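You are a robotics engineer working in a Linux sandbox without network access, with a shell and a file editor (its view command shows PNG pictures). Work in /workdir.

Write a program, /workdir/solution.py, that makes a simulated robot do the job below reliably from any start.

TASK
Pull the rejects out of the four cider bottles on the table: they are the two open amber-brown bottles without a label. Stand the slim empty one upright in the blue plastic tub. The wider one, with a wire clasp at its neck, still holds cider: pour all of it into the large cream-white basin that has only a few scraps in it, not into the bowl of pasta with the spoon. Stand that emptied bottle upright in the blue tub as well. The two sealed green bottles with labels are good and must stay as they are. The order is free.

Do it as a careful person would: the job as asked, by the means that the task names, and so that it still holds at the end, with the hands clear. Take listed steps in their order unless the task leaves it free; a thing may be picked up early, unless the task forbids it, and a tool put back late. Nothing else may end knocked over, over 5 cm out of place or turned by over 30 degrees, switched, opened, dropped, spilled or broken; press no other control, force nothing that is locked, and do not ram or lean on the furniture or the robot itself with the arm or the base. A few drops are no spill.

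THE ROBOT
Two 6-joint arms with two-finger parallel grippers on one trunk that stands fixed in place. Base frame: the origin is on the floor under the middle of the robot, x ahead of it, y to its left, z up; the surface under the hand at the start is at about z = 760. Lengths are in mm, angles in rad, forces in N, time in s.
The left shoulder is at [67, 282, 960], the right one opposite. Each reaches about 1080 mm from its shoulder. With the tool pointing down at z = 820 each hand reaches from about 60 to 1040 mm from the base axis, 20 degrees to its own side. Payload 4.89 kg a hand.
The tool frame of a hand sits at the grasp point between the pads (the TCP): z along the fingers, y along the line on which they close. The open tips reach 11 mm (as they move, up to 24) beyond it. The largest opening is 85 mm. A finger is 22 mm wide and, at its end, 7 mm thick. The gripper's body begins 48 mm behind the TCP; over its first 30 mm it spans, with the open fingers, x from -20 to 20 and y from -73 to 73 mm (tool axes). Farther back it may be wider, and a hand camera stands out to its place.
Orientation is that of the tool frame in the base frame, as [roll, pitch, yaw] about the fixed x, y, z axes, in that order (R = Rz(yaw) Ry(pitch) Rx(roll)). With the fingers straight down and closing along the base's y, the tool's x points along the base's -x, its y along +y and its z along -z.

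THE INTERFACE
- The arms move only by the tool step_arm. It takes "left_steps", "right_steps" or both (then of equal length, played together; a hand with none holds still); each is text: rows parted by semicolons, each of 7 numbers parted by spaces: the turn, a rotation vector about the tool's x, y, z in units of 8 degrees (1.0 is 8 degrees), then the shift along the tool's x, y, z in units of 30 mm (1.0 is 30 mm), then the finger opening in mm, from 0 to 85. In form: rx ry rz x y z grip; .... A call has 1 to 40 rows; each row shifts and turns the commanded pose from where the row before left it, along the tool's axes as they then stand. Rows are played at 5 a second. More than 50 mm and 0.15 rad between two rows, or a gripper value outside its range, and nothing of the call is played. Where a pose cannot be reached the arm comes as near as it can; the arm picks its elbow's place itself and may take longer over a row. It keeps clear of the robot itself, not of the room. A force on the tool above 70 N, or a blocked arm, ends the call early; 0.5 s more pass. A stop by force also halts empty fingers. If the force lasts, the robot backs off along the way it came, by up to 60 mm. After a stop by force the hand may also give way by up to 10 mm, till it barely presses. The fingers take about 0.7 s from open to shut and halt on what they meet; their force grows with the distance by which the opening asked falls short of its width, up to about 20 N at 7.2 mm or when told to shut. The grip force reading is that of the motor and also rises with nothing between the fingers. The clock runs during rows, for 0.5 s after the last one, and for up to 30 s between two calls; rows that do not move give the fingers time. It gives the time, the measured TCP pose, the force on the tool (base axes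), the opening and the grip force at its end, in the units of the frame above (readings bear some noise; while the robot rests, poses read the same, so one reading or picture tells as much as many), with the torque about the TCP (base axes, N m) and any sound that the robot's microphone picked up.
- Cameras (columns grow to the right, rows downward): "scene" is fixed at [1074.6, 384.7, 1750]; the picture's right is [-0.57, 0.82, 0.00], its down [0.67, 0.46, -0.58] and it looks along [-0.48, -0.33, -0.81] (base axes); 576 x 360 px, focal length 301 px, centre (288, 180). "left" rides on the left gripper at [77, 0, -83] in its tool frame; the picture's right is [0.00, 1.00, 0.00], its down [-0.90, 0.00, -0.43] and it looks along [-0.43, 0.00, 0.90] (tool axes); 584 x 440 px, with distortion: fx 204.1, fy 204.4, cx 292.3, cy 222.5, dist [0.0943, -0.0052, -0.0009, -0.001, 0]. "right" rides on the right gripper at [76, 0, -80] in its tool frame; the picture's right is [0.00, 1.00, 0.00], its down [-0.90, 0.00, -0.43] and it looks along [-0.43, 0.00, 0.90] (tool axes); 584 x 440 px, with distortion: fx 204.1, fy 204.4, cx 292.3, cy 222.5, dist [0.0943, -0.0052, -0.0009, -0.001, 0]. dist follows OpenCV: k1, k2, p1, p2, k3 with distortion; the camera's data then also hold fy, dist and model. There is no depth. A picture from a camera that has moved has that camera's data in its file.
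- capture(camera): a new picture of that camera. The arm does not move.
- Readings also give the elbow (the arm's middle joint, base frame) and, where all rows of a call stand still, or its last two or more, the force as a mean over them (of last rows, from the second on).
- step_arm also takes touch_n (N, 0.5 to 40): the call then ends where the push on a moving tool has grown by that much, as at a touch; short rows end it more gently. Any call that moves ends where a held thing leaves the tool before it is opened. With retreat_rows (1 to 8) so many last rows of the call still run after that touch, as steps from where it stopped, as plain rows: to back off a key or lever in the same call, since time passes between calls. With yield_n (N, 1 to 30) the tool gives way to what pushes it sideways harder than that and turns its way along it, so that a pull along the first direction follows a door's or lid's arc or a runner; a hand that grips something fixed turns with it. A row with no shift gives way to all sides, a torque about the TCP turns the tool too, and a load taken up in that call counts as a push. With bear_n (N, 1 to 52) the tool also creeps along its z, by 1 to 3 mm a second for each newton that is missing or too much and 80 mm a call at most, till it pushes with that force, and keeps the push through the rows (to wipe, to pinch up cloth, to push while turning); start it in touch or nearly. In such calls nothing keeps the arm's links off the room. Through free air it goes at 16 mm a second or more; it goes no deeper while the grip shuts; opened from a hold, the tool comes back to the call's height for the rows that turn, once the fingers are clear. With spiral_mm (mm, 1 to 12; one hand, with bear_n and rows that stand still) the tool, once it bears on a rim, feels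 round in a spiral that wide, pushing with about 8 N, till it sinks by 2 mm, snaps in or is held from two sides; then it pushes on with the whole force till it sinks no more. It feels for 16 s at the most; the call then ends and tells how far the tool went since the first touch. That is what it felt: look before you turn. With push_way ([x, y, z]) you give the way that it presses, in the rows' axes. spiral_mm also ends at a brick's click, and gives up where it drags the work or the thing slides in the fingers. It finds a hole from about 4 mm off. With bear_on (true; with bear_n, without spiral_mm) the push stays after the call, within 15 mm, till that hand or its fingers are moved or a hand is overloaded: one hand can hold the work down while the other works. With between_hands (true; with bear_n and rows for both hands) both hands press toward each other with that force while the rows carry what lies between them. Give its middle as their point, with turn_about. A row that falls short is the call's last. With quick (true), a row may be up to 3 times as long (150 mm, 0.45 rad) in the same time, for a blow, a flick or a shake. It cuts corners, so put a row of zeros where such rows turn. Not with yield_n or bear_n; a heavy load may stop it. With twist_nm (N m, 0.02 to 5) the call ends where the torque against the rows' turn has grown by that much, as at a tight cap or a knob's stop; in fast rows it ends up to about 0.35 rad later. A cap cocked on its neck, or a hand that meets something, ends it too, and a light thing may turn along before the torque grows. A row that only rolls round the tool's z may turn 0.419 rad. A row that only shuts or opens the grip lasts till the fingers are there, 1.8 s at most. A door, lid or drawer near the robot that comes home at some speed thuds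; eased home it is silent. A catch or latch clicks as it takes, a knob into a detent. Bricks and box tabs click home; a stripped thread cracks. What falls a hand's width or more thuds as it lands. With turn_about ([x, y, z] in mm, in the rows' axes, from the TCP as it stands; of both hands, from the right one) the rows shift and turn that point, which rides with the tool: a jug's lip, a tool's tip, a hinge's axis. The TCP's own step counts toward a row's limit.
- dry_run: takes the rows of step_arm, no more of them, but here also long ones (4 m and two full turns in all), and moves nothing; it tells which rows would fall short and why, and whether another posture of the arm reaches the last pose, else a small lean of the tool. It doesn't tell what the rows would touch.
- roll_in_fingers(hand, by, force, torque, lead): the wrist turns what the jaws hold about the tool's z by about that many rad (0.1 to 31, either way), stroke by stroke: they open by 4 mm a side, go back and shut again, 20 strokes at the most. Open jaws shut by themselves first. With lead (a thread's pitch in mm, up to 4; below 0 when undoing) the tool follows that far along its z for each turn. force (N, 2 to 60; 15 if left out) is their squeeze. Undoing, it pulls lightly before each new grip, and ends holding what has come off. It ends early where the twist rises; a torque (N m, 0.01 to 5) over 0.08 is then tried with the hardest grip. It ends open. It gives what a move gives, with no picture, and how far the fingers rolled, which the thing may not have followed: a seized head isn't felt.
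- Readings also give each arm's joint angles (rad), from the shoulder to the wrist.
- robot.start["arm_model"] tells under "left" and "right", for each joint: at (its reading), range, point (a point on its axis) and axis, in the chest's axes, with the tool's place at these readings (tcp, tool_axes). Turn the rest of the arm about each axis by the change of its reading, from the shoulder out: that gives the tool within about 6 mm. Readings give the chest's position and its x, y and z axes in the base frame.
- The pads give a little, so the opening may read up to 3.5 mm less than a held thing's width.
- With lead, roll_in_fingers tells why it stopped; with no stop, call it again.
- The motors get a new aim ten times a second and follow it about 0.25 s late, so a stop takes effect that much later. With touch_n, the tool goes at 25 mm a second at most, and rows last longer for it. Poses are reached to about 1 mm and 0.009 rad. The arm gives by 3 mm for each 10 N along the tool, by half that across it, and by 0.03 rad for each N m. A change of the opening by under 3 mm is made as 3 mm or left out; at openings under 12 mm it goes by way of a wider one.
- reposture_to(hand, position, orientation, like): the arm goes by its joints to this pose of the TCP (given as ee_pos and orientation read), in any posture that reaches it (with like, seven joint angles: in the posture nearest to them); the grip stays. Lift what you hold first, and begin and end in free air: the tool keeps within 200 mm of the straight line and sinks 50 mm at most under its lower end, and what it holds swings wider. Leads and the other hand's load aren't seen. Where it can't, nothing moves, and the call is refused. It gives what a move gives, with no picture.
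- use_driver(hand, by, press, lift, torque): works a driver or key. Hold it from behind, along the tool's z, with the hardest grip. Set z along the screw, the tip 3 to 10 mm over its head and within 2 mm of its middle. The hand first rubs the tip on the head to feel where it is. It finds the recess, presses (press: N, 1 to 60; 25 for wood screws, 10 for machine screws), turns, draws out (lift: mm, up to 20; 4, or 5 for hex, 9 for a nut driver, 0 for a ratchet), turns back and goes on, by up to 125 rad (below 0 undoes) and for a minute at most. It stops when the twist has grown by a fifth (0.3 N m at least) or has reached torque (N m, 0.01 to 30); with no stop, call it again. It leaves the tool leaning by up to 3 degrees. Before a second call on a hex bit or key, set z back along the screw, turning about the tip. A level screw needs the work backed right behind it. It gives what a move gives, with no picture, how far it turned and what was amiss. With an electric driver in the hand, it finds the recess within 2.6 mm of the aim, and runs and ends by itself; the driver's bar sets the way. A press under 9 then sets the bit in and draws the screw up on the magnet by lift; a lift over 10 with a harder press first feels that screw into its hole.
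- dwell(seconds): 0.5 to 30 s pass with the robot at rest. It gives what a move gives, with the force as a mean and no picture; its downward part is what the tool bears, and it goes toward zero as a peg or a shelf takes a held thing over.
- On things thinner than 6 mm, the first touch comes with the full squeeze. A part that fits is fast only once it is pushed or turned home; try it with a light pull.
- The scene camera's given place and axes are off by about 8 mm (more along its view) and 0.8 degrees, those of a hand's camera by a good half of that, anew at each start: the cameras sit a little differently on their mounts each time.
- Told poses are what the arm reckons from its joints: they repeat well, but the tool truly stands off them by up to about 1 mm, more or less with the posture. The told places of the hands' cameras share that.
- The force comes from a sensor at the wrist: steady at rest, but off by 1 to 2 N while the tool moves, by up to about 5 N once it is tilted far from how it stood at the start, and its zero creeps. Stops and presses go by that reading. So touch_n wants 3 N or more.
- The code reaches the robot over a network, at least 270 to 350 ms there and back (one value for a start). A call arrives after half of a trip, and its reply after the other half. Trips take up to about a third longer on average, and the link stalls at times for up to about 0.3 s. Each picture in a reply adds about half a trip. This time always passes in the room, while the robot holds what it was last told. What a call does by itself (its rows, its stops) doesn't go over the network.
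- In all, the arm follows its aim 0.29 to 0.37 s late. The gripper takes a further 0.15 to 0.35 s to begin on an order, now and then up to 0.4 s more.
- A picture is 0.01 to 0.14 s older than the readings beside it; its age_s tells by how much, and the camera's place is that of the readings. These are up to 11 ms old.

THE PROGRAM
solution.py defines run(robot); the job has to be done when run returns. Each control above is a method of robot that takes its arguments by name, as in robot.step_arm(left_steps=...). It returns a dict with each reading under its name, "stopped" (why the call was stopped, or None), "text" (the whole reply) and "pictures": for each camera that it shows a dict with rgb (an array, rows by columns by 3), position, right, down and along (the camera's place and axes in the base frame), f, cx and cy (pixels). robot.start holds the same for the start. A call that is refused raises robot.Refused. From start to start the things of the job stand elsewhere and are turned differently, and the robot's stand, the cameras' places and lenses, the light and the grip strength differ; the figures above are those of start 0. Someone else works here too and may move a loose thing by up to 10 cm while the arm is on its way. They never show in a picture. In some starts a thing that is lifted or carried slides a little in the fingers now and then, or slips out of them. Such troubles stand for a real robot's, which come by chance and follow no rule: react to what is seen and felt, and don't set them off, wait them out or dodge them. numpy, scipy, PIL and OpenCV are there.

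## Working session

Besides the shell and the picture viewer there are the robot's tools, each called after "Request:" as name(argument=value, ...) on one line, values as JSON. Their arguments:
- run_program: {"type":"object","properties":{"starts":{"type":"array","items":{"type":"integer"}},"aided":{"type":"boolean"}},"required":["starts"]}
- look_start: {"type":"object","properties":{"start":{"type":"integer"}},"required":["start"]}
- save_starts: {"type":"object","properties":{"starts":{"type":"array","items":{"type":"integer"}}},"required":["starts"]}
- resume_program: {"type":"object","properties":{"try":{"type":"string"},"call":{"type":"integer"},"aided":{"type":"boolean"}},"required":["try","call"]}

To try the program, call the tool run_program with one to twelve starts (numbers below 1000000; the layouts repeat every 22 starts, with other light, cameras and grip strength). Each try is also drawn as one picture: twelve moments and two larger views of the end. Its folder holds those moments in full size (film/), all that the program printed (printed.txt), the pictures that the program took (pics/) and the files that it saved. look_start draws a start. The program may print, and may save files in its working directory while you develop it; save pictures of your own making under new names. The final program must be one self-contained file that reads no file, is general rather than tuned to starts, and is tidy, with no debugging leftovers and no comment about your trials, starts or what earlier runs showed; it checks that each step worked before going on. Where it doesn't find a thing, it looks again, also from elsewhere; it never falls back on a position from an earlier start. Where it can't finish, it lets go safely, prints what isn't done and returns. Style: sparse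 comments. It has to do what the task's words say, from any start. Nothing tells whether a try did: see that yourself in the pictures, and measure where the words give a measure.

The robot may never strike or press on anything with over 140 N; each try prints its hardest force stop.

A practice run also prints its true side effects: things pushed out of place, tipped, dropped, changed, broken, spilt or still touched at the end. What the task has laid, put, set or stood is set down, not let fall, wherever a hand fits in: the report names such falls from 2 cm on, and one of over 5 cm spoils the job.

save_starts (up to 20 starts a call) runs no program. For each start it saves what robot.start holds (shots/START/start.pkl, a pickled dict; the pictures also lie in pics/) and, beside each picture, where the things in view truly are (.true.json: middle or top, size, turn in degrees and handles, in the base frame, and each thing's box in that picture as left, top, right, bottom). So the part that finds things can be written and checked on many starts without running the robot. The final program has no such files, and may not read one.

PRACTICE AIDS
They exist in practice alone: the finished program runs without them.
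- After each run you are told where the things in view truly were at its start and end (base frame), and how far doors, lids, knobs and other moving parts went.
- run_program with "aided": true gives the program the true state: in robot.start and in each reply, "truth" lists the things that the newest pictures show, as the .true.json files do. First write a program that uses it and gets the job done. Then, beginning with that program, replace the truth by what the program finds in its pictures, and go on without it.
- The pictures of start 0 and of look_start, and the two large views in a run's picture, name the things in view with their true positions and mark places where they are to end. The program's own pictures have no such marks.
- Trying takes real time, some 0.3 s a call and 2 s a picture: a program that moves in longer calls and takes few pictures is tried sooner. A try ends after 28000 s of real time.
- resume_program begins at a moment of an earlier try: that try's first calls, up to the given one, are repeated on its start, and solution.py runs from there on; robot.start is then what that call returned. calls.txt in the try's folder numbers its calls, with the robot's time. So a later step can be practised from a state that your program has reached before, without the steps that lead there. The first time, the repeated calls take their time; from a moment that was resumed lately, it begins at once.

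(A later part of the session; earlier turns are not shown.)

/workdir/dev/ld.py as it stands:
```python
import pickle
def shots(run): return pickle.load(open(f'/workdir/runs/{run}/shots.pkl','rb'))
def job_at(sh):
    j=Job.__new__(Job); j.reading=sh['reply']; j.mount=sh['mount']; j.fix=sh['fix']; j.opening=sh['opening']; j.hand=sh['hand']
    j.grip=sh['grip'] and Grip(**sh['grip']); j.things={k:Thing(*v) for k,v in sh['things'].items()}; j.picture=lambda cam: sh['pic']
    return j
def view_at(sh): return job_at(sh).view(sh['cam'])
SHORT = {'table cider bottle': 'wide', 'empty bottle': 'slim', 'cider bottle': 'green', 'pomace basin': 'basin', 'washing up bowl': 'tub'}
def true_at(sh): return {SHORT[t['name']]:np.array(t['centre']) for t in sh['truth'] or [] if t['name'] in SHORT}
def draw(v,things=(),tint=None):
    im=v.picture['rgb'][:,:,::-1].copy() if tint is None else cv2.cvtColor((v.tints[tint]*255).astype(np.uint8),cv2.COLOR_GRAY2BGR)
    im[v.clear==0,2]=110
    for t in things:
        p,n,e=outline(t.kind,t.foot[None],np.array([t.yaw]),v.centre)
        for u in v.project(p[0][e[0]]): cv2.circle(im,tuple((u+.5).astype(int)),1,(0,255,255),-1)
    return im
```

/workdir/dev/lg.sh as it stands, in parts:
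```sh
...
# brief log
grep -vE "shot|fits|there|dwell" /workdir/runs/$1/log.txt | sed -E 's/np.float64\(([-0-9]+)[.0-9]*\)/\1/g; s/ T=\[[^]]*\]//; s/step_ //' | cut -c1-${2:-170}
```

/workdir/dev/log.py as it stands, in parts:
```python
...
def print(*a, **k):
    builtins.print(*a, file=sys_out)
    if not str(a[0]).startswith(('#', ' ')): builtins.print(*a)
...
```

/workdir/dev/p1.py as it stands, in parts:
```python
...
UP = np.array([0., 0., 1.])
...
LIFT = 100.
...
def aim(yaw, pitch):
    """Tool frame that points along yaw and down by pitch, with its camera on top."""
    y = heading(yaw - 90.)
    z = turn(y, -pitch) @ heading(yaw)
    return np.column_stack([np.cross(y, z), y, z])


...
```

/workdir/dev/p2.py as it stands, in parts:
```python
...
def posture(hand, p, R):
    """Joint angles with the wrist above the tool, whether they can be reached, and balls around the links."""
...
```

Request:
run_program(starts=[58,16,0], aided=true)

```text
start 58: the program ran to its end; ended at 523 s after 224 calls; force stops 0; side effects: none; picture: runs/028_start58/film.png
truly, at the start (base frame, mm): empty bottle middle [890.0, -59.0, 879.0], turned 142.0 degrees; washing up bowl middle [590.0, 9.0, 807.0], turned 95.0 degrees; table cider bottle middle [1055.0, 408.0, 885.0], turned 74.0 degrees; pomace basin middle [599.0, -398.0, 811.0], turned -31.0 degrees; cider bottle middle [880.0, 119.0, 908.0], turned 11.0 degrees; cider bottle middle [920.0, -200.0, 908.0], turned -90.0 degrees
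truly, at the end (base frame, mm): empty bottle middle [890.0, -59.0, 879.0], turned 142.0 degrees; washing up bowl middle [590.0, 9.0, 807.0], turned 95.0 degrees; table cider bottle middle [1056.0, 414.0, 885.0], turned 72.0 degrees; pomace basin middle [599.0, -398.0, 811.0], turned -31.0 degrees; cider bottle middle [880.0, 119.0, 908.0], turned 11.0 degrees; cider bottle middle [920.0, -200.0, 908.0], turned -90.0 degrees; check place mat middle [636.0, 83.0, 761.0], its own corners [[489.0, 313.0, 762.0], [491.0, -129.0, 762.0], [777.0, -140.0, 763.0], [775.0, 302.0, 762.0]], 100% lying open
truly, parts that move: table cider bottle wire bail turns from 0 (shut) to 105 (open) degrees: 0 at the start, 0 to 0 on the way, 0 at the end
Trouble the hand keeps landing on the wide bottle
Not done: pour the cider into the basin; stand the wide bottle in the tub; stand the slim bottle in the tub
real 1222

start 16: the program ran to its end; ended at 159 s after 66 calls; force stops 0; side effects: cider bottle was dropped, not set down; table cider bottle was let fall 10 cm into its place; picture: runs/028_start16/film.png
truly, at the start (base frame, mm): empty bottle middle [915.0, -51.0, 879.0], turned 164.0 degrees; washing up bowl middle [620.0, 10.0, 807.0], turned 168.0 degrees; table cider bottle middle [1077.0, 398.0, 885.0], turned -152.0 degrees; pomace basin middle [637.0, -447.0, 811.0], turned -176.0 degrees; cider bottle middle [867.0, 132.0, 908.0], turned 91.0 degrees; cider bottle middle [920.0, -200.0, 908.0], turned -90.0 degrees; table fork middle [591.0, 288.0, 768.0], turned -85.0 degrees; check place mat middle [636.0, 84.0, 762.0], its own corners [[489.0, 312.0, 762.0], [493.0, -130.0, 762.0], [778.0, -135.0, 763.0], [775.0, 301.0, 762.0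]], 100% lying open
truly, at the end (base frame, mm): empty bottle middle [915.0, -51.0, 879.0], turned 164.0 degrees; washing up bowl middle [620.0, 10.0, 807.0], turned 168.0 degrees; table cider bottle middle [1048.0, 401.0, 885.0], turned -150.0 degrees; pomace basin middle [637.0, -447.0, 811.0], turned -176.0 degrees; cider bottle middle [867.0, 132.0, 908.0], turned 91.0 degrees; cider bottle middle [920.0, -200.0, 908.0], turned -90.0 degrees; table cider bottle wire bail middle [1048.0, 401.0, 1013.0], turned to 0.0 degrees (shut 0.0, open 105.0); serving spoon middle [863.0, 325.0, 825.0], turned 7.0 degrees; pasta bowl middle [873.0, 401.0, 798.0], turned -90.0 degrees; tied daffodil posy middle [946.0, 715.0, 898.0], turned -90.0 degrees; red wine glass middle [766.0, 616.0, 846.0], turned 144.0 degrees; table cider bottle stopper middle [830.0, 230.0, 771.0], turned -90.0 degrees; side plate middle [1176.0, 613.0, 770.0], turned -8.0 degrees; flower vase middle [956.0, 719.0, 815.0], turned -90.0 degrees
truly, parts that move: table cider bottle wire bail turns from 0 (shut) to 105 (open) degrees: 0 at the start, 0 to 0.1 on the way, 0 at the end
Trouble the wide bottle did not meet the floor where expected
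Not done: pour the cider into the basin; stand the wide bottle in the tub; stand the slim bottle in the tub
real 382

start 0: the program ran to its end; ended at 477 s after 231 calls; force stops 0; side effects: none; picture: runs/028_start0/film.png
truly, at the start (base frame, mm): empty bottle middle [913.0, 71.0, 879.0], turned 111.0 degrees; washing up bowl middle [619.0, 110.0, 807.0], turned 61.0 degrees; table cider bottle middle [944.0, 338.0, 885.0], turned -90.0 degrees; pomace basin middle [588.0, -270.0, 811.0], turned 177.0 degrees; cider bottle middle [847.0, 201.0, 908.0], turned 77.0 degrees; cider bottle middle [846.0, -48.0, 908.0], turned 114.0 degrees
truly, at the end (base frame, mm): empty bottle middle [913.0, 71.0, 879.0], turned 111.0 degrees; washing up bowl middle [619.0, 110.0, 807.0], turned 61.0 degrees; table cider bottle middle [952.0, 353.0, 885.0], turned -91.0 degrees; pomace basin middle [588.0, -270.0, 811.0], turned 177.0 degrees; cider bottle middle [847.0, 201.0, 908.0], turned 77.0 degrees; cider bottle middle [846.0, -48.0, 908.0], turned 114.0 degrees
truly, parts that move: table cider bottle wire bail turns from 0 (shut) to 105 (open) degrees: 0 at the start, 0 to 0.1 on the way, 0.1 at the end
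Not done: pour the cider into the basin; stand the wide bottle in the tub; stand the slim bottle in the tub
real 1117
```

```bash
cd /workdir; cp dev/final_026.py solution.py; for s in 58 16 0; do echo "=== $s"; grep -E "offset|stopped|TRUE wide|grip Grip|Trouble|slide|set_fingers<pick" runs/028_start$s/log.txt | sed -E 's/np.float64\(([-0-9]+)[.0-9]*\)/\1/g; s/step_ //; s/ T=\[[^]]*\]//; s/stopped in.*/STOP/; s/hand=.left., kind=.wide., //; s/t=[0-9.]+ //; s/^ +//' | cut -c1-110; done
```

```text
=== 58
TRUE wide [1055.0, 408.0, 885.0] yaw 74.0 tilt 0
offset [0. 0. 0.]
grip Grip(yaw=-0, pitch=15.0, height=122.0) [1062.6  408.1  760. ]
#24 set_fingers<pick l p=[1058.2, 408.6, 882.0] F=[-0.6, 0.7, -1.6] w=76.8 22.6  
TRUE wide held off [ 0.  0. -3.] tilt off 0
slide wide 0.0
TRUE wide [1055.0, 406.0, 885.0] yaw 73.0 tilt 0
offset [ 8.99900771 -0.13364248  0.        ]
#56 close_in<g l p=[1066.4, 406.0, 917.1] F=[-1.0, 1.0, -1.2] w=85.2 0.1 STOP
#59 close_in<g l p=[1065.2, 409.5, 914.9] F=[-1.2, 0.6, -1.4] w=85.2 0.1 STOP
#62 close_in<g l p=[1066.0, 411.6, 916.5] F=[-0.2, 0.5, -1.7] w=85.2 0.1 STOP
#65 close_in<g l p=[1066.4, 414.9, 932.7] F=[-0.8, -0.1, -1.3] w=85.2 0.2 STOP
grip Grip(yaw=-0, pitch=15.0, height=122.0) [1070.7  406.3  760. ]
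Trouble the hand keeps landing on the wide bottle
offset [0.10426252 6.99922348 0.        ]
#91 close_in<g l p=[1056.6, 413.6, 930.3] F=[-2.0, -0.5, -0.8] w=85.2 0.1 STOP
grip Grip(yaw=-0, pitch=15.0, height=122.0) [1061.3  413.3  760. ]
#95 set_fingers<pick l p=[1056.5, 409.6, 883.0] F=[-2.5, -1.6, 0.8] w=76.8 22.9  
TRUE wide [1056.0, 409.0, 885.0] yaw 74.0 tilt 0
TRUE wide held off [0. 0. 0.] tilt off 0
slide wide 0.0
TRUE wide held off [-6.  0.  0.] tilt off 0
TRUE wide [1056.0, 412.0, 885.0] yaw 72.0 tilt 0
offset [-0.05818586 -6.99975817  0.        ]
#127 close_in<g l p=[1056.6, 406.0, 932.8] F=[-1.8, 1.5, -1.4] w=85.2 0.1 STOP
#130 close_in<g l p=[1056.4, 408.3, 927.3] F=[-1.7, 0.5, -1.5] w=85.2 0.0 STOP
TRUE wide [1056.0, 412.0, 885.0] yaw 71.0 tilt 0
grip Grip(yaw=-0, pitch=15.0, height=122.0) [1061.5  405.2  760. ]
#134 set_fingers<pick l p=[1056.8, 411.6, 883.0] F=[-1.8, 3.0, 0.9] w=76.0 22.8  
TRUE wide [1056.0, 411.0, 885.0] yaw 71.0 tilt 0
TRUE wide held off [0. 0. 0.] tilt off 0
slide wide 0.0
TRUE wide held off [-3.  0.  0.] tilt off 0
TRUE wide [1055.0, 404.0, 885.0] yaw 71.0 tilt 0
offset [-3.99942927  0.06756841  0.        ]
grip Grip(yaw=-0, pitch=15.0, height=122.0) [1057.   404.2  760. ]
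#167 set_fingers<pick l p=[1051.6, 404.7, 882.1] F=[-1.8, 1.0, -1.6] w=76.0 22.8  
TRUE wide [1055.0, 404.0, 885.0] yaw 70.0 tilt 0
TRUE wide held off [-3.  0.  6.] tilt off 0
slide wide 2.0
TRUE wide held off [-3.  0.  3.] tilt off 0
TRUE wide [1054.0, 403.0, 885.0] yaw 71.0 tilt 0
offset [ 0.20256074 10.9981348   0.        ]
#199 close_in<g l p=[1056.3, 414.2, 940.6] F=[-1.8, 0.1, -1.8] w=85.2 0.1 STOP
#202 close_in<g l p=[1055.8, 411.1, 933.5] F=[-1.9, -0.5, -1.9] w=85.2 0.1 STOP
grip Grip(yaw=-1, pitch=15.0, height=122.0) [1060.6  414.1  760. ]
#206 set_fingers<pick l p=[1055.7, 407.4, 883.0] F=[-3.0, -2.1, 0.7] w=76.5 22.9  
TRUE wide [1056.0, 406.0, 885.0] yaw 73.0 tilt 0
TRUE wide held off [0. 0. 0.] tilt off 0
slide wide 0.0
TRUE wide [1056.0, 414.0, 885.0] yaw 72.0 tilt 0
=== 16
TRUE wide [1077.0, 398.0, 885.0] yaw -152.0 tilt 0
offset [0. 0. 0.]
grip Grip(yaw=-1, pitch=15.0, height=122.0) [1079.1  398.9  760. ]
#24 set_fingers<pick l p=[1074.5, 398.8, 881.9] F=[4.5, -0.1, 2.9] w=78.1 38.1  
TRUE wide [1078.0, 399.0, 885.0] yaw -150.0 tilt 0
TRUE wide held off [0. 0. 3.] tilt off 0
slide wide -1.0
TRUE wide [1077.0, 398.0, 885.0] yaw -150.0 tilt 0
offset [ 8.9971951  -0.22467819  0.        ]
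#55 close_in<g l p=[1081.9, 399.2, 895.2] F=[1.6, -0.1, -1.0] w=85.1 0.1 STOP
grip Grip(yaw=-1, pitch=15.0, height=122.0) [1087.8  399.2  760. ]
#59 set_fingers<pick l p=[1079.8, 399.3, 882.6] F=[3.0, -2.5, -0.2] w=77.3 37.7  
TRUE wide [1077.0, 400.0, 885.0] yaw -149.0 tilt 0
TRUE wide held off [-36.   0.   6.] tilt off 2
slide wide 43.0
Trouble the wide bottle did not meet the floor where expected
#66 travel<stand l p=[992.4, 400.9, 1075.7] F=[2.9, 0.3, -0.4] w=8.1 1.8 STOP
TRUE wide held off [-174.    0.  102.] tilt off 0
=== 0
TRUE wide [944.0, 338.0, 885.0] yaw -90.0 tilt 0
offset [0. 0. 0.]
grip Grip(yaw=0, pitch=20.0, height=128.0) [944.  336.6 760. ]
#24 set_fingers<pick l p=[938.7, 336.8, 887.6] F=[2.0, -0.6, 2.0] w=79.9 19.5  
TRUE wide held off [3. 0. 3.] tilt off 0
slide wide -1.0
TRUE wide held off [0. 0. 3.] tilt off 0
TRUE wide [944.0, 338.0, 885.0] yaw -90.0 tilt 0
offset [8.99953278 0.09170465 0.        ]
#56 close_in<g l p=[948.7, 337.1, 892.4] F=[2.2, -0.3, 1.5] w=85.1 0.0 STOP
grip Grip(yaw=0, pitch=20.0, height=128.0) [953. 337. 760.]
#60 set_fingers<pick l p=[945.1, 337.1, 888.4] F=[2.3, -0.7, 1.9] w=79.6 19.9  
TRUE wide held off [0. 0. 0.] tilt off 0
slide wide 1.0
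TRUE wide [948.0, 338.0, 885.0] yaw -90.0 tilt 0
offset [-0.07627848  6.99958439  0.        ]
#92 close_in<g l p=[944.0, 343.2, 933.4] F=[1.9, -2.3, 1.9] w=85.1 0.0 STOP
TRUE wide [948.0, 339.0, 885.0] yaw -90.0 tilt 0
TRUE wide [948.0, 338.0, 885.0] yaw -90.0 tilt 0
#95 close_in<g l p=[943.2, 340.5, 928.9] F=[0.9, -1.5, 1.5] w=85.1 0.2 STOP
grip Grip(yaw=0, pitch=20.0, height=128.0) [948.7 344.2 760. ]
#99 set_fingers<pick l p=[943.5, 338.0, 888.7] F=[2.8, -2.7, 1.9] w=79.9 19.6  
TRUE wide [948.0, 339.0, 885.0] yaw -89.0 tilt 0
TRUE wide held off [ 0. -3.  6.] tilt off 0
slide wide -0.0
TRUE wide held off [0. 0. 6.] tilt off 0
TRUE wide [949.0, 345.0, 885.0] yaw -89.0 tilt 0
offset [ 0.86351718 -6.94653425  0.        ]
#131 close_in<g l p=[945.7, 337.2, 932.7] F=[0.1, 0.7, 1.8] w=85.1 0.3 STOP
#134 close_in<g l p=[945.0, 339.8, 927.2] F=[1.4, -0.3, 1.5] w=85.1 0.1 STOP
grip Grip(yaw=7, pitch=20.0, height=128.0) [950.6 337.1 760. ]
#138 set_fingers<pick l p=[944.9, 342.7, 888.2] F=[2.9, 1.1, 4.0] w=79.2 19.5  
TRUE wide [950.0, 344.0, 885.0] yaw -91.0 tilt 0
TRUE wide held off [3. 0. 6.] tilt off 0
slide wide -1.0
TRUE wide held off [0. 0. 6.] tilt off 0
TRUE wide [952.0, 339.0, 885.0] yaw -90.0 tilt 0
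offset [-3.99971901 -0.04741143  0.        ]
grip Grip(yaw=0, pitch=20.0, height=128.0) [948.1 337.9 760. ]
#171 set_fingers<pick l p=[943.5, 337.8, 887.6] F=[1.7, -0.2, 1.3] w=79.9 19.4  
TRUE wide held off [3. 0. 6.] tilt off 0
slide wide -2.0
TRUE wide held off [3. 0. 9.] tilt off 0
TRUE wide [953.0, 339.0, 885.0] yaw -91.0 tilt 0
offset [-0.13710422 10.99914553  0.        ]
#203 close_in<g l p=[948.3, 348.6, 942.7] F=[1.1, -0.8, 1.2] w=85.1 0.1 STOP
#206 close_in<g l p=[949.2, 345.7, 936.7] F=[1.9, -1.1, 0.7] w=85.1 0.1 STOP
#209 close_in<g l p=[949.1, 342.3, 929.3] F=[2.0, -1.5, 0.9] w=85.1 0.1 STOP
grip Grip(yaw=0, pitch=20.0, height=128.0) [953.5 349.2 760. ]
#213 set_fingers<pick l p=[948.7, 339.3, 888.6] F=[2.6, -2.5, 2.0] w=79.9 19.2  
TRUE wide [953.0, 340.0, 885.0] yaw -91.0 tilt 0
TRUE wide held off [0. 0. 3.] tilt off 0
slide wide -0.0
TRUE wide [952.0, 353.0, 885.0] yaw -91.0 tilt 0
```

```bash
cd /workdir; grep -vE "shot|fits" runs/028_start16/log.txt | sed -E 's/np.float64\(([-0-9]+)[.0-9]*\)/\1/g; s/step_ //' | cut -c1-190 | tail -18; echo; for r in 021_start16 021_start4 021_start6 022_start16 025_start16 011_start12 011_start16 012_start5 015_start4 013_start21 014_start20; do echo "== $r"; grep -A2 -E "step_ pick<" runs/$r/log.txt | grep -vE "shot|^--|travel|set_down|set_fingers|Trying" | sed -E 's/step_ //; s/ T=\[[^]]*\]//; s/^ +//' | cut -c1-150 | head -6; done
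```

```text
#56 t=138.1 close_in<g l p=[1082.1, 399.2, 907.1] F=[3.0, 0.1, -1.2] T=[-0.06, -0.04, 0.0] w=85.1 0.0  
#57 t=139.3 close_in<g l p=[1079.8, 399.6, 913.1] F=[3.2, 0.4, -0.2] T=[-0.06, 0.11, -0.06] w=85.1 0.1  
#58 t=141.9 close_in<g l p=[1079.9, 399.5, 882.2] F=[3.1, 0.3, -0.1] T=[-0.06, 0.11, 0.0] w=85.1 0.0  
   grip Grip(hand='left', kind='wide', yaw=-1, pitch=15.0, height=122.0) [1087.8  399.2  760. ]
#59 t=144.7 set_fingers<pick l p=[1079.8, 399.3, 882.6] F=[3.0, -2.5, -0.2] T=[-0.09, 0.08, 0.02] w=77.3 37.7  
      TRUE wide [1077.0, 400.0, 885.0] yaw -149.0 tilt 0
#60 t=148.0 pick l p=[1077.7, 400.0, 974.5] F=[3.4, 0.3, -7.3] T=[-0.05, 0.08, -0.04] w=75.8 33.3  
      TRUE wide held off [-36.   0.   6.] tilt off 2
   slide wide 43.0
#62 t=149.7 set_down<pick l p=[1078.6, 399.0, 973.2] F=[3.3, -0.1, -7.5] T=[-0.04, 0.04, 0.04] w=75.8 34.0  
#63 t=150.9 set_down<pick l p=[1078.7, 399.0, 973.5] F=[3.1, 0.2, -7.2] T=[-0.05, 0.07, 0.0] w=75.8 33.5  
Trouble the wide bottle did not meet the floor where expected
#64 t=152.3 set_fingers<recover l p=[1078.7, 399.0, 973.5] F=[3.2, 0.0, -7.2] T=[-0.05, 0.07, 0.02] w=75.8 33.8  
#65 t=153.7 set_fingers<recover l p=[1078.7, 399.1, 973.5] F=[3.1, 0.1, -7.3] T=[-0.05, 0.04, 0.01] w=75.8 34.2  
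#66 t=158.4 travel<stand l p=[992.4, 400.9, 1075.7] F=[2.9, 0.3, -0.4] T=[-0.06, 0.05, -0.05] w=8.1 1.8 stopped in row 7 (left hand): the held thing left the tool; the commanded p 
      TRUE wide held off [-174.    0.  102.] tilt off 0
Not done: pour the cider into the basin; stand the wide bottle in the tub; stand the slim bottle in the tub
real 382

== 021_start16
#26 t=74.8 pick<handle l p=[1077.4, 398.6, 997.1] F=[2.9, 0.3, -7.6] w=78.1 37.5  
TRUE wide held off [-15.   0.   3.] tilt off 0
#57 t=132.3 pick<handle l p=[1076.1, 402.5, 980.9] F=[2.9, 0.6, -7.9] w=75.8 37.7  
TRUE wide held off [-24.   0.   9.] tilt off 2
#88 t=188.9 pick<handle l p=[1085.3, 403.6, 981.8] F=[3.0, -0.3, -7.0] w=75.8 38.2  
TRUE wide held off [0. 0. 0.] tilt off 0
== 021_start4
#26 t=70.7 pick<handle l p=[943.0, 338.5, 989.4] F=[0.5, 1.0, 0.2] w=43.7 1.9 stopped in row 10 (left hand): the held thing left the tool; the command
TRUE wide held off [-93.   3.  36.] tilt off 0
#53 t=117.1 pick<handle l p=[942.7, 335.0, 993.9] F=[-0.3, 0.1, -7.4] w=78.7 19.4  
TRUE wide held off [0. 0. 0.] tilt off 0
#93 t=248.5 pick<handle l p=[874.7, 83.9, 1086.2] F=[0.3, 1.1, -2.2] w=25.9 20.1  
TRUE slim held off [-21.   0.   3.] tilt off 0
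== 021_start6
#26 t=71.4 pick<handle l p=[940.7, 237.1, 954.0] F=[2.2, 0.9, 0.8] w=52.0 16.2 stopped in row 6 (left hand): the held thing left the tool; the command
TRUE wide held off [-60.   0.  24.] tilt off 0
#53 t=120.0 pick<handle l p=[940.4, 235.7, 988.0] F=[1.5, 1.9, -6.5] w=79.9 23.4  
TRUE wide held off [3. 0. 3.] tilt off 0
#93 t=247.2 pick<handle l p=[849.1, -175.3, 1084.5] F=[1.9, 2.5, -1.0] w=25.5 24.1  
TRUE slim held off [-18.   0.   9.] tilt off 0
== 022_start16
#26 t=63.1 pick<handle l p=[1076.9, 398.7, 995.6] F=[3.6, 0.0, -6.9] w=75.8 37.8  
TRUE wide held off [-36.   0.   9.] tilt off 0
#65 t=155.3 pick<handle l p=[913.0, -47.7, 1065.5] F=[2.6, 0.3, -3.3] w=25.9 37.9  
TRUE slim held off [0. 0. 3.] tilt off 0
== 025_start16
#26 t=65.4 pick<handle l p=[1077.4, 398.9, 960.0] F=[0.8, 0.0, 6.1] w=45.1 29.7 stopped in row 7 (left hand): the held thing left the tool; the comman
TRUE wide held off [-75.   0.  21.] tilt off 0
#52 t=111.7 pick<handle l p=[1076.5, 401.5, 981.6] F=[2.9, -0.2, -8.0] w=75.8 37.6  
TRUE wide held off [0. 0. 0.] tilt off 0
#91 t=237.0 pick<handle l p=[912.4, -48.4, 1065.8] F=[1.6, 0.2, -3.0] w=24.8 37.9  
TRUE slim held off [0. 0. 3.] tilt off 0
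== 011_start12
#25 t=64.0 pick<handle l p=[996.5, 237.9, 994.5] F=[-3.5, 3.3, 0.3] w=45.2 36.8 stopped in row 11 (left hand): the held thing left the tool; the comma
TRUE wide held off [-93.  -6.  36.] tilt off 4
#50 t=108.7 pick<handle l p=[1000.0, 252.9, 993.1] F=[-3.6, 0.9, -7.4] w=76.4 37.6  
TRUE wide held off [ 0.  0. -3.] tilt off 0
#88 t=215.7 pick<handle l p=[912.5, -39.8, 1065.7] F=[-1.7, 1.1, -2.1] w=24.8 37.6  
TRUE slim held off [ 0.  0. -3.] tilt off 0
== 011_start16
#25 t=63.2 pick<handle l p=[1080.1, 400.0, 981.6] F=[3.2, 0.0, -7.3] w=78.1 37.5  
TRUE wide held off [ 0.  0. -3.] tilt off 0
#75 t=186.8 pick<handle l p=[916.8, -51.1, 1058.9] F=[2.4, 0.0, -0.5] w=0.0 27.4 stopped in row 10 (left hand): the held thing left the tool; the comm
TRUE slim held off [-93.   3.   3.] tilt off 0
#100 t=229.7 pick<handle l p=[918.7, -55.0, 1066.0] F=[1.8, 0.3, -3.4] w=24.4 37.9  
TRUE slim held off [ 0.  0. -3.] tilt off 0
== 012_start5
#29 t=69.8 pick<handle l p=[946.9, 287.7, 993.6] F=[-1.5, -0.3, -6.3] w=79.7 38.4  
TRUE wide held off [ 0.  0. -3.] tilt off 0
#74 t=180.3 pick<handle l p=[878.3, -50.8, 1056.0] F=[0.7, -1.4, -3.7] w=0.0 29.4 stopped in row 10 (left hand): the held thing left the tool; the com
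TRUE slim held off [-90.   3.  -6.] tilt off 0
#99 t=220.9 pick<handle l p=[877.3, -51.1, 1067.2] F=[0.9, -1.4, -6.6] w=26.4 39.1  
TRUE slim held off [ 0.  0. -3.] tilt off 0
== 015_start4
#64 t=147.9 pick<handle l p=[944.2, 338.3, 988.1] F=[0.3, 0.8, -6.3] w=78.0 19.5  
TRUE wide held off [0. 0. 0.] tilt off 0
#102 t=269.1 pick<handle l p=[932.7, 58.6, 1065.8] F=[0.1, 1.1, -2.4] w=25.9 18.9  
TRUE slim held off [-36.   0.   3.] tilt off 0
== 013_start21
#25 t=64.3 pick<handle l p=[993.9, 335.6, 988.1] F=[0.1, -1.6, -7.6] w=79.2 24.4  
TRUE wide held off [-27.   0.   9.] tilt off 0
#63 t=175.7 pick<handle l p=[948.6, 12.8, 1065.6] F=[-0.8, -1.8, -3.5] w=24.8 24.2  
TRUE slim held off [0. 0. 0.] tilt off 0
== 014_start20
#25 t=68.5 pick<handle l p=[994.9, 289.0, 987.9] F=[-1.3, 0.2, -5.5] w=79.6 22.9  
TRUE wide held off [0. 0. 0.] tilt off 0
#63 t=173.4 pick<handle l p=[950.2, 27.8, 1066.1] F=[-2.0, 0.2, -1.4] w=26.0 22.8  
TRUE slim held off [-27.   0.   0.] tilt off 0
```

```bash
cd /workdir/dev; cat > t18.py <<'EOF'
exec(open('p1.py').read()+open('p2.py').read()+open('p3.py').read()+open('ld.py').read())
import re,glob
def stretch(p,yaw,pitch,hand='left'):
    j=posture(hand,np.array([p],float),aim(yaw,pitch)[None])[0][0]
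    return np.sqrt(425**2+392**2+2*425*392*np.cos(j[3])), j[3]
print('fell short 13', stretch((1102.1,462.7,1009.0),-1.,0.), stretch((1102.1,462.7,1009.0),-1.,5.))
print('fell short 16', stretch((1077.7,400,974.5),-1.,15.), stretch((1079.8,399.3,982.6),-1.,15.))
for f in sorted(glob.glob('../runs/02[0158]*/log.txt')+glob.glob('../runs/01[345]*/log.txt')):
    g=None
    for l in open(f):
        m=re.search(r"grip Grip\(hand='(\w+)', kind='wide', yaw=(?:np.float64\()?([-0-9.]+)\)?, pitch=([0-9.]+), height=([0-9.]+)",l)
        if m: g=m
        if g and 'set_fingers<pick' in l:
            p=np.array(eval(re.search(r'p=(\[[^]]*\])',l).group(1))); s=stretch(p+LIFT*UP,float(g.group(2)),float(g.group(3)),g.group(1))
            if s[0]>795: print(f[8:20],p,g.group(3),g.group(4),'lift stretch %.1f elbow %.2f'%s)
            g=None
EOF
python3 t18.py; grep -m1 "grip Grip" ../runs/021_start13/log.txt
```

```text
fell short 13 (np.float64(804.1553359656826), np.float64(0.3554056396354856)) (np.float64(817.0), np.float64(0.0))
fell short 16 (np.float64(817.0), np.float64(0.0)) (np.float64(817.0), np.float64(0.0))
013_start17/ [941.9 285.  882.9] 20.0 122.0 lift stretch 796.0 elbow 0.46
013_start8/l [1090.7  459.   882.7] 5.0 122.0 lift stretch 800.7 elbow 0.40
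014_start8/l [1090.5  458.6  882.5] 5.0 122.0 lift stretch 800.5 elbow 0.40
015_start4/l [943.4 338.2 888.2] 20.0 128.0 lift stretch 809.1 elbow 0.28
015_start9/l [945.2 287.7 882.8] 20.0 122.0 lift stretch 797.9 elbow 0.43
020_start16/ [1077.6  398.2  882. ] 10.0 122.0 lift stretch 802.2 elbow 0.38
020_start21/ [993.6 335.5 882. ] 20.0 122.0 lift stretch 800.2 elbow 0.41
021_start13/ [1104.6  463.   897.2] 5.0 122.0 lift stretch 817.0 elbow 0.00
021_start13/ [1105.4  462.6  894.2] 0.0 134.0 lift stretch 804.3 elbow 0.35
021_start16/ [1077.5  398.3  897.9] 10.0 122.0 lift stretch 805.4 elbow 0.34
021_start16/ [1076.2  401.4  882.4] 10.0 122.0 lift stretch 800.8 elbow 0.40
021_start16/ [1084.4  403.2  882.6] 10.0 122.0 lift stretch 808.9 elbow 0.28
021_start21/ [994.6 336.4 897.5] 20.0 122.0 lift stretch 804.9 elbow 0.34
021_start21/ [994.8 334.4 882.4] 20.0 122.0 lift stretch 801.4 elbow 0.39
021_start4/l [943.8 338.2 903.1] 20.0 128.0 lift stretch 813.0 elbow 0.20
021_start8/l [1089.5  458.7  897. ] 5.0 122.0 lift stretch 802.2 elbow 0.38
021_start8/l [1093.2  457.9  883.2] 5.0 122.0 lift stretch 803.3 elbow 0.37
025_start13/ [1104.5  463.   907.9] 0.0 134.0 lift stretch 805.8 elbow 0.33
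025_start13/ [1106.5  464.3  894.1] 0.0 134.0 lift stretch 805.5 elbow 0.34
025_start16/ [1077.   398.2  896.3] 15.0 122.0 lift stretch 817.0 elbow 0.00
025_start16/ [1078.7  400.8  883. ] 15.0 122.0 lift stretch 817.0 elbow 0.00
025_start4/l [944.1 338.3 889.4] 20.0 128.0 lift stretch 810.1 elbow 0.26
025_start8/l [1090.   459.4  895.8] 5.0 122.0 lift stretch 802.5 elbow 0.38
025_start8/l [1090.4  455.9  883.5] 5.0 122.0 lift stretch 800.4 elbow 0.40
028_start16/ [1074.5  398.8  881.9] 15.0 122.0 lift stretch 816.0 elbow 0.10
028_start16/ [1079.8  399.3  882.6] 15.0 122.0 lift stretch 817.0 elbow 0.00
028_start58/ [1058.2  408.6  882. ] 15.0 122.0 lift stretch 799.7 elbow 0.41
028_start58/ [1056.5  409.6  883. ] 15.0 122.0 lift stretch 798.3 elbow 0.43
028_start58/ [1056.8  411.6  883. ] 15.0 122.0 lift stretch 798.5 elbow 0.43
028_start58/ [1055.7  407.4  883. ] 15.0 122.0 lift stretch 797.5 elbow 0.44
   grip Grip(hand='left', kind='wide', yaw=np.float64(2.3041038853580984), pitch=5.0, height=122.0) [1106.1  462.7  760. ]
```

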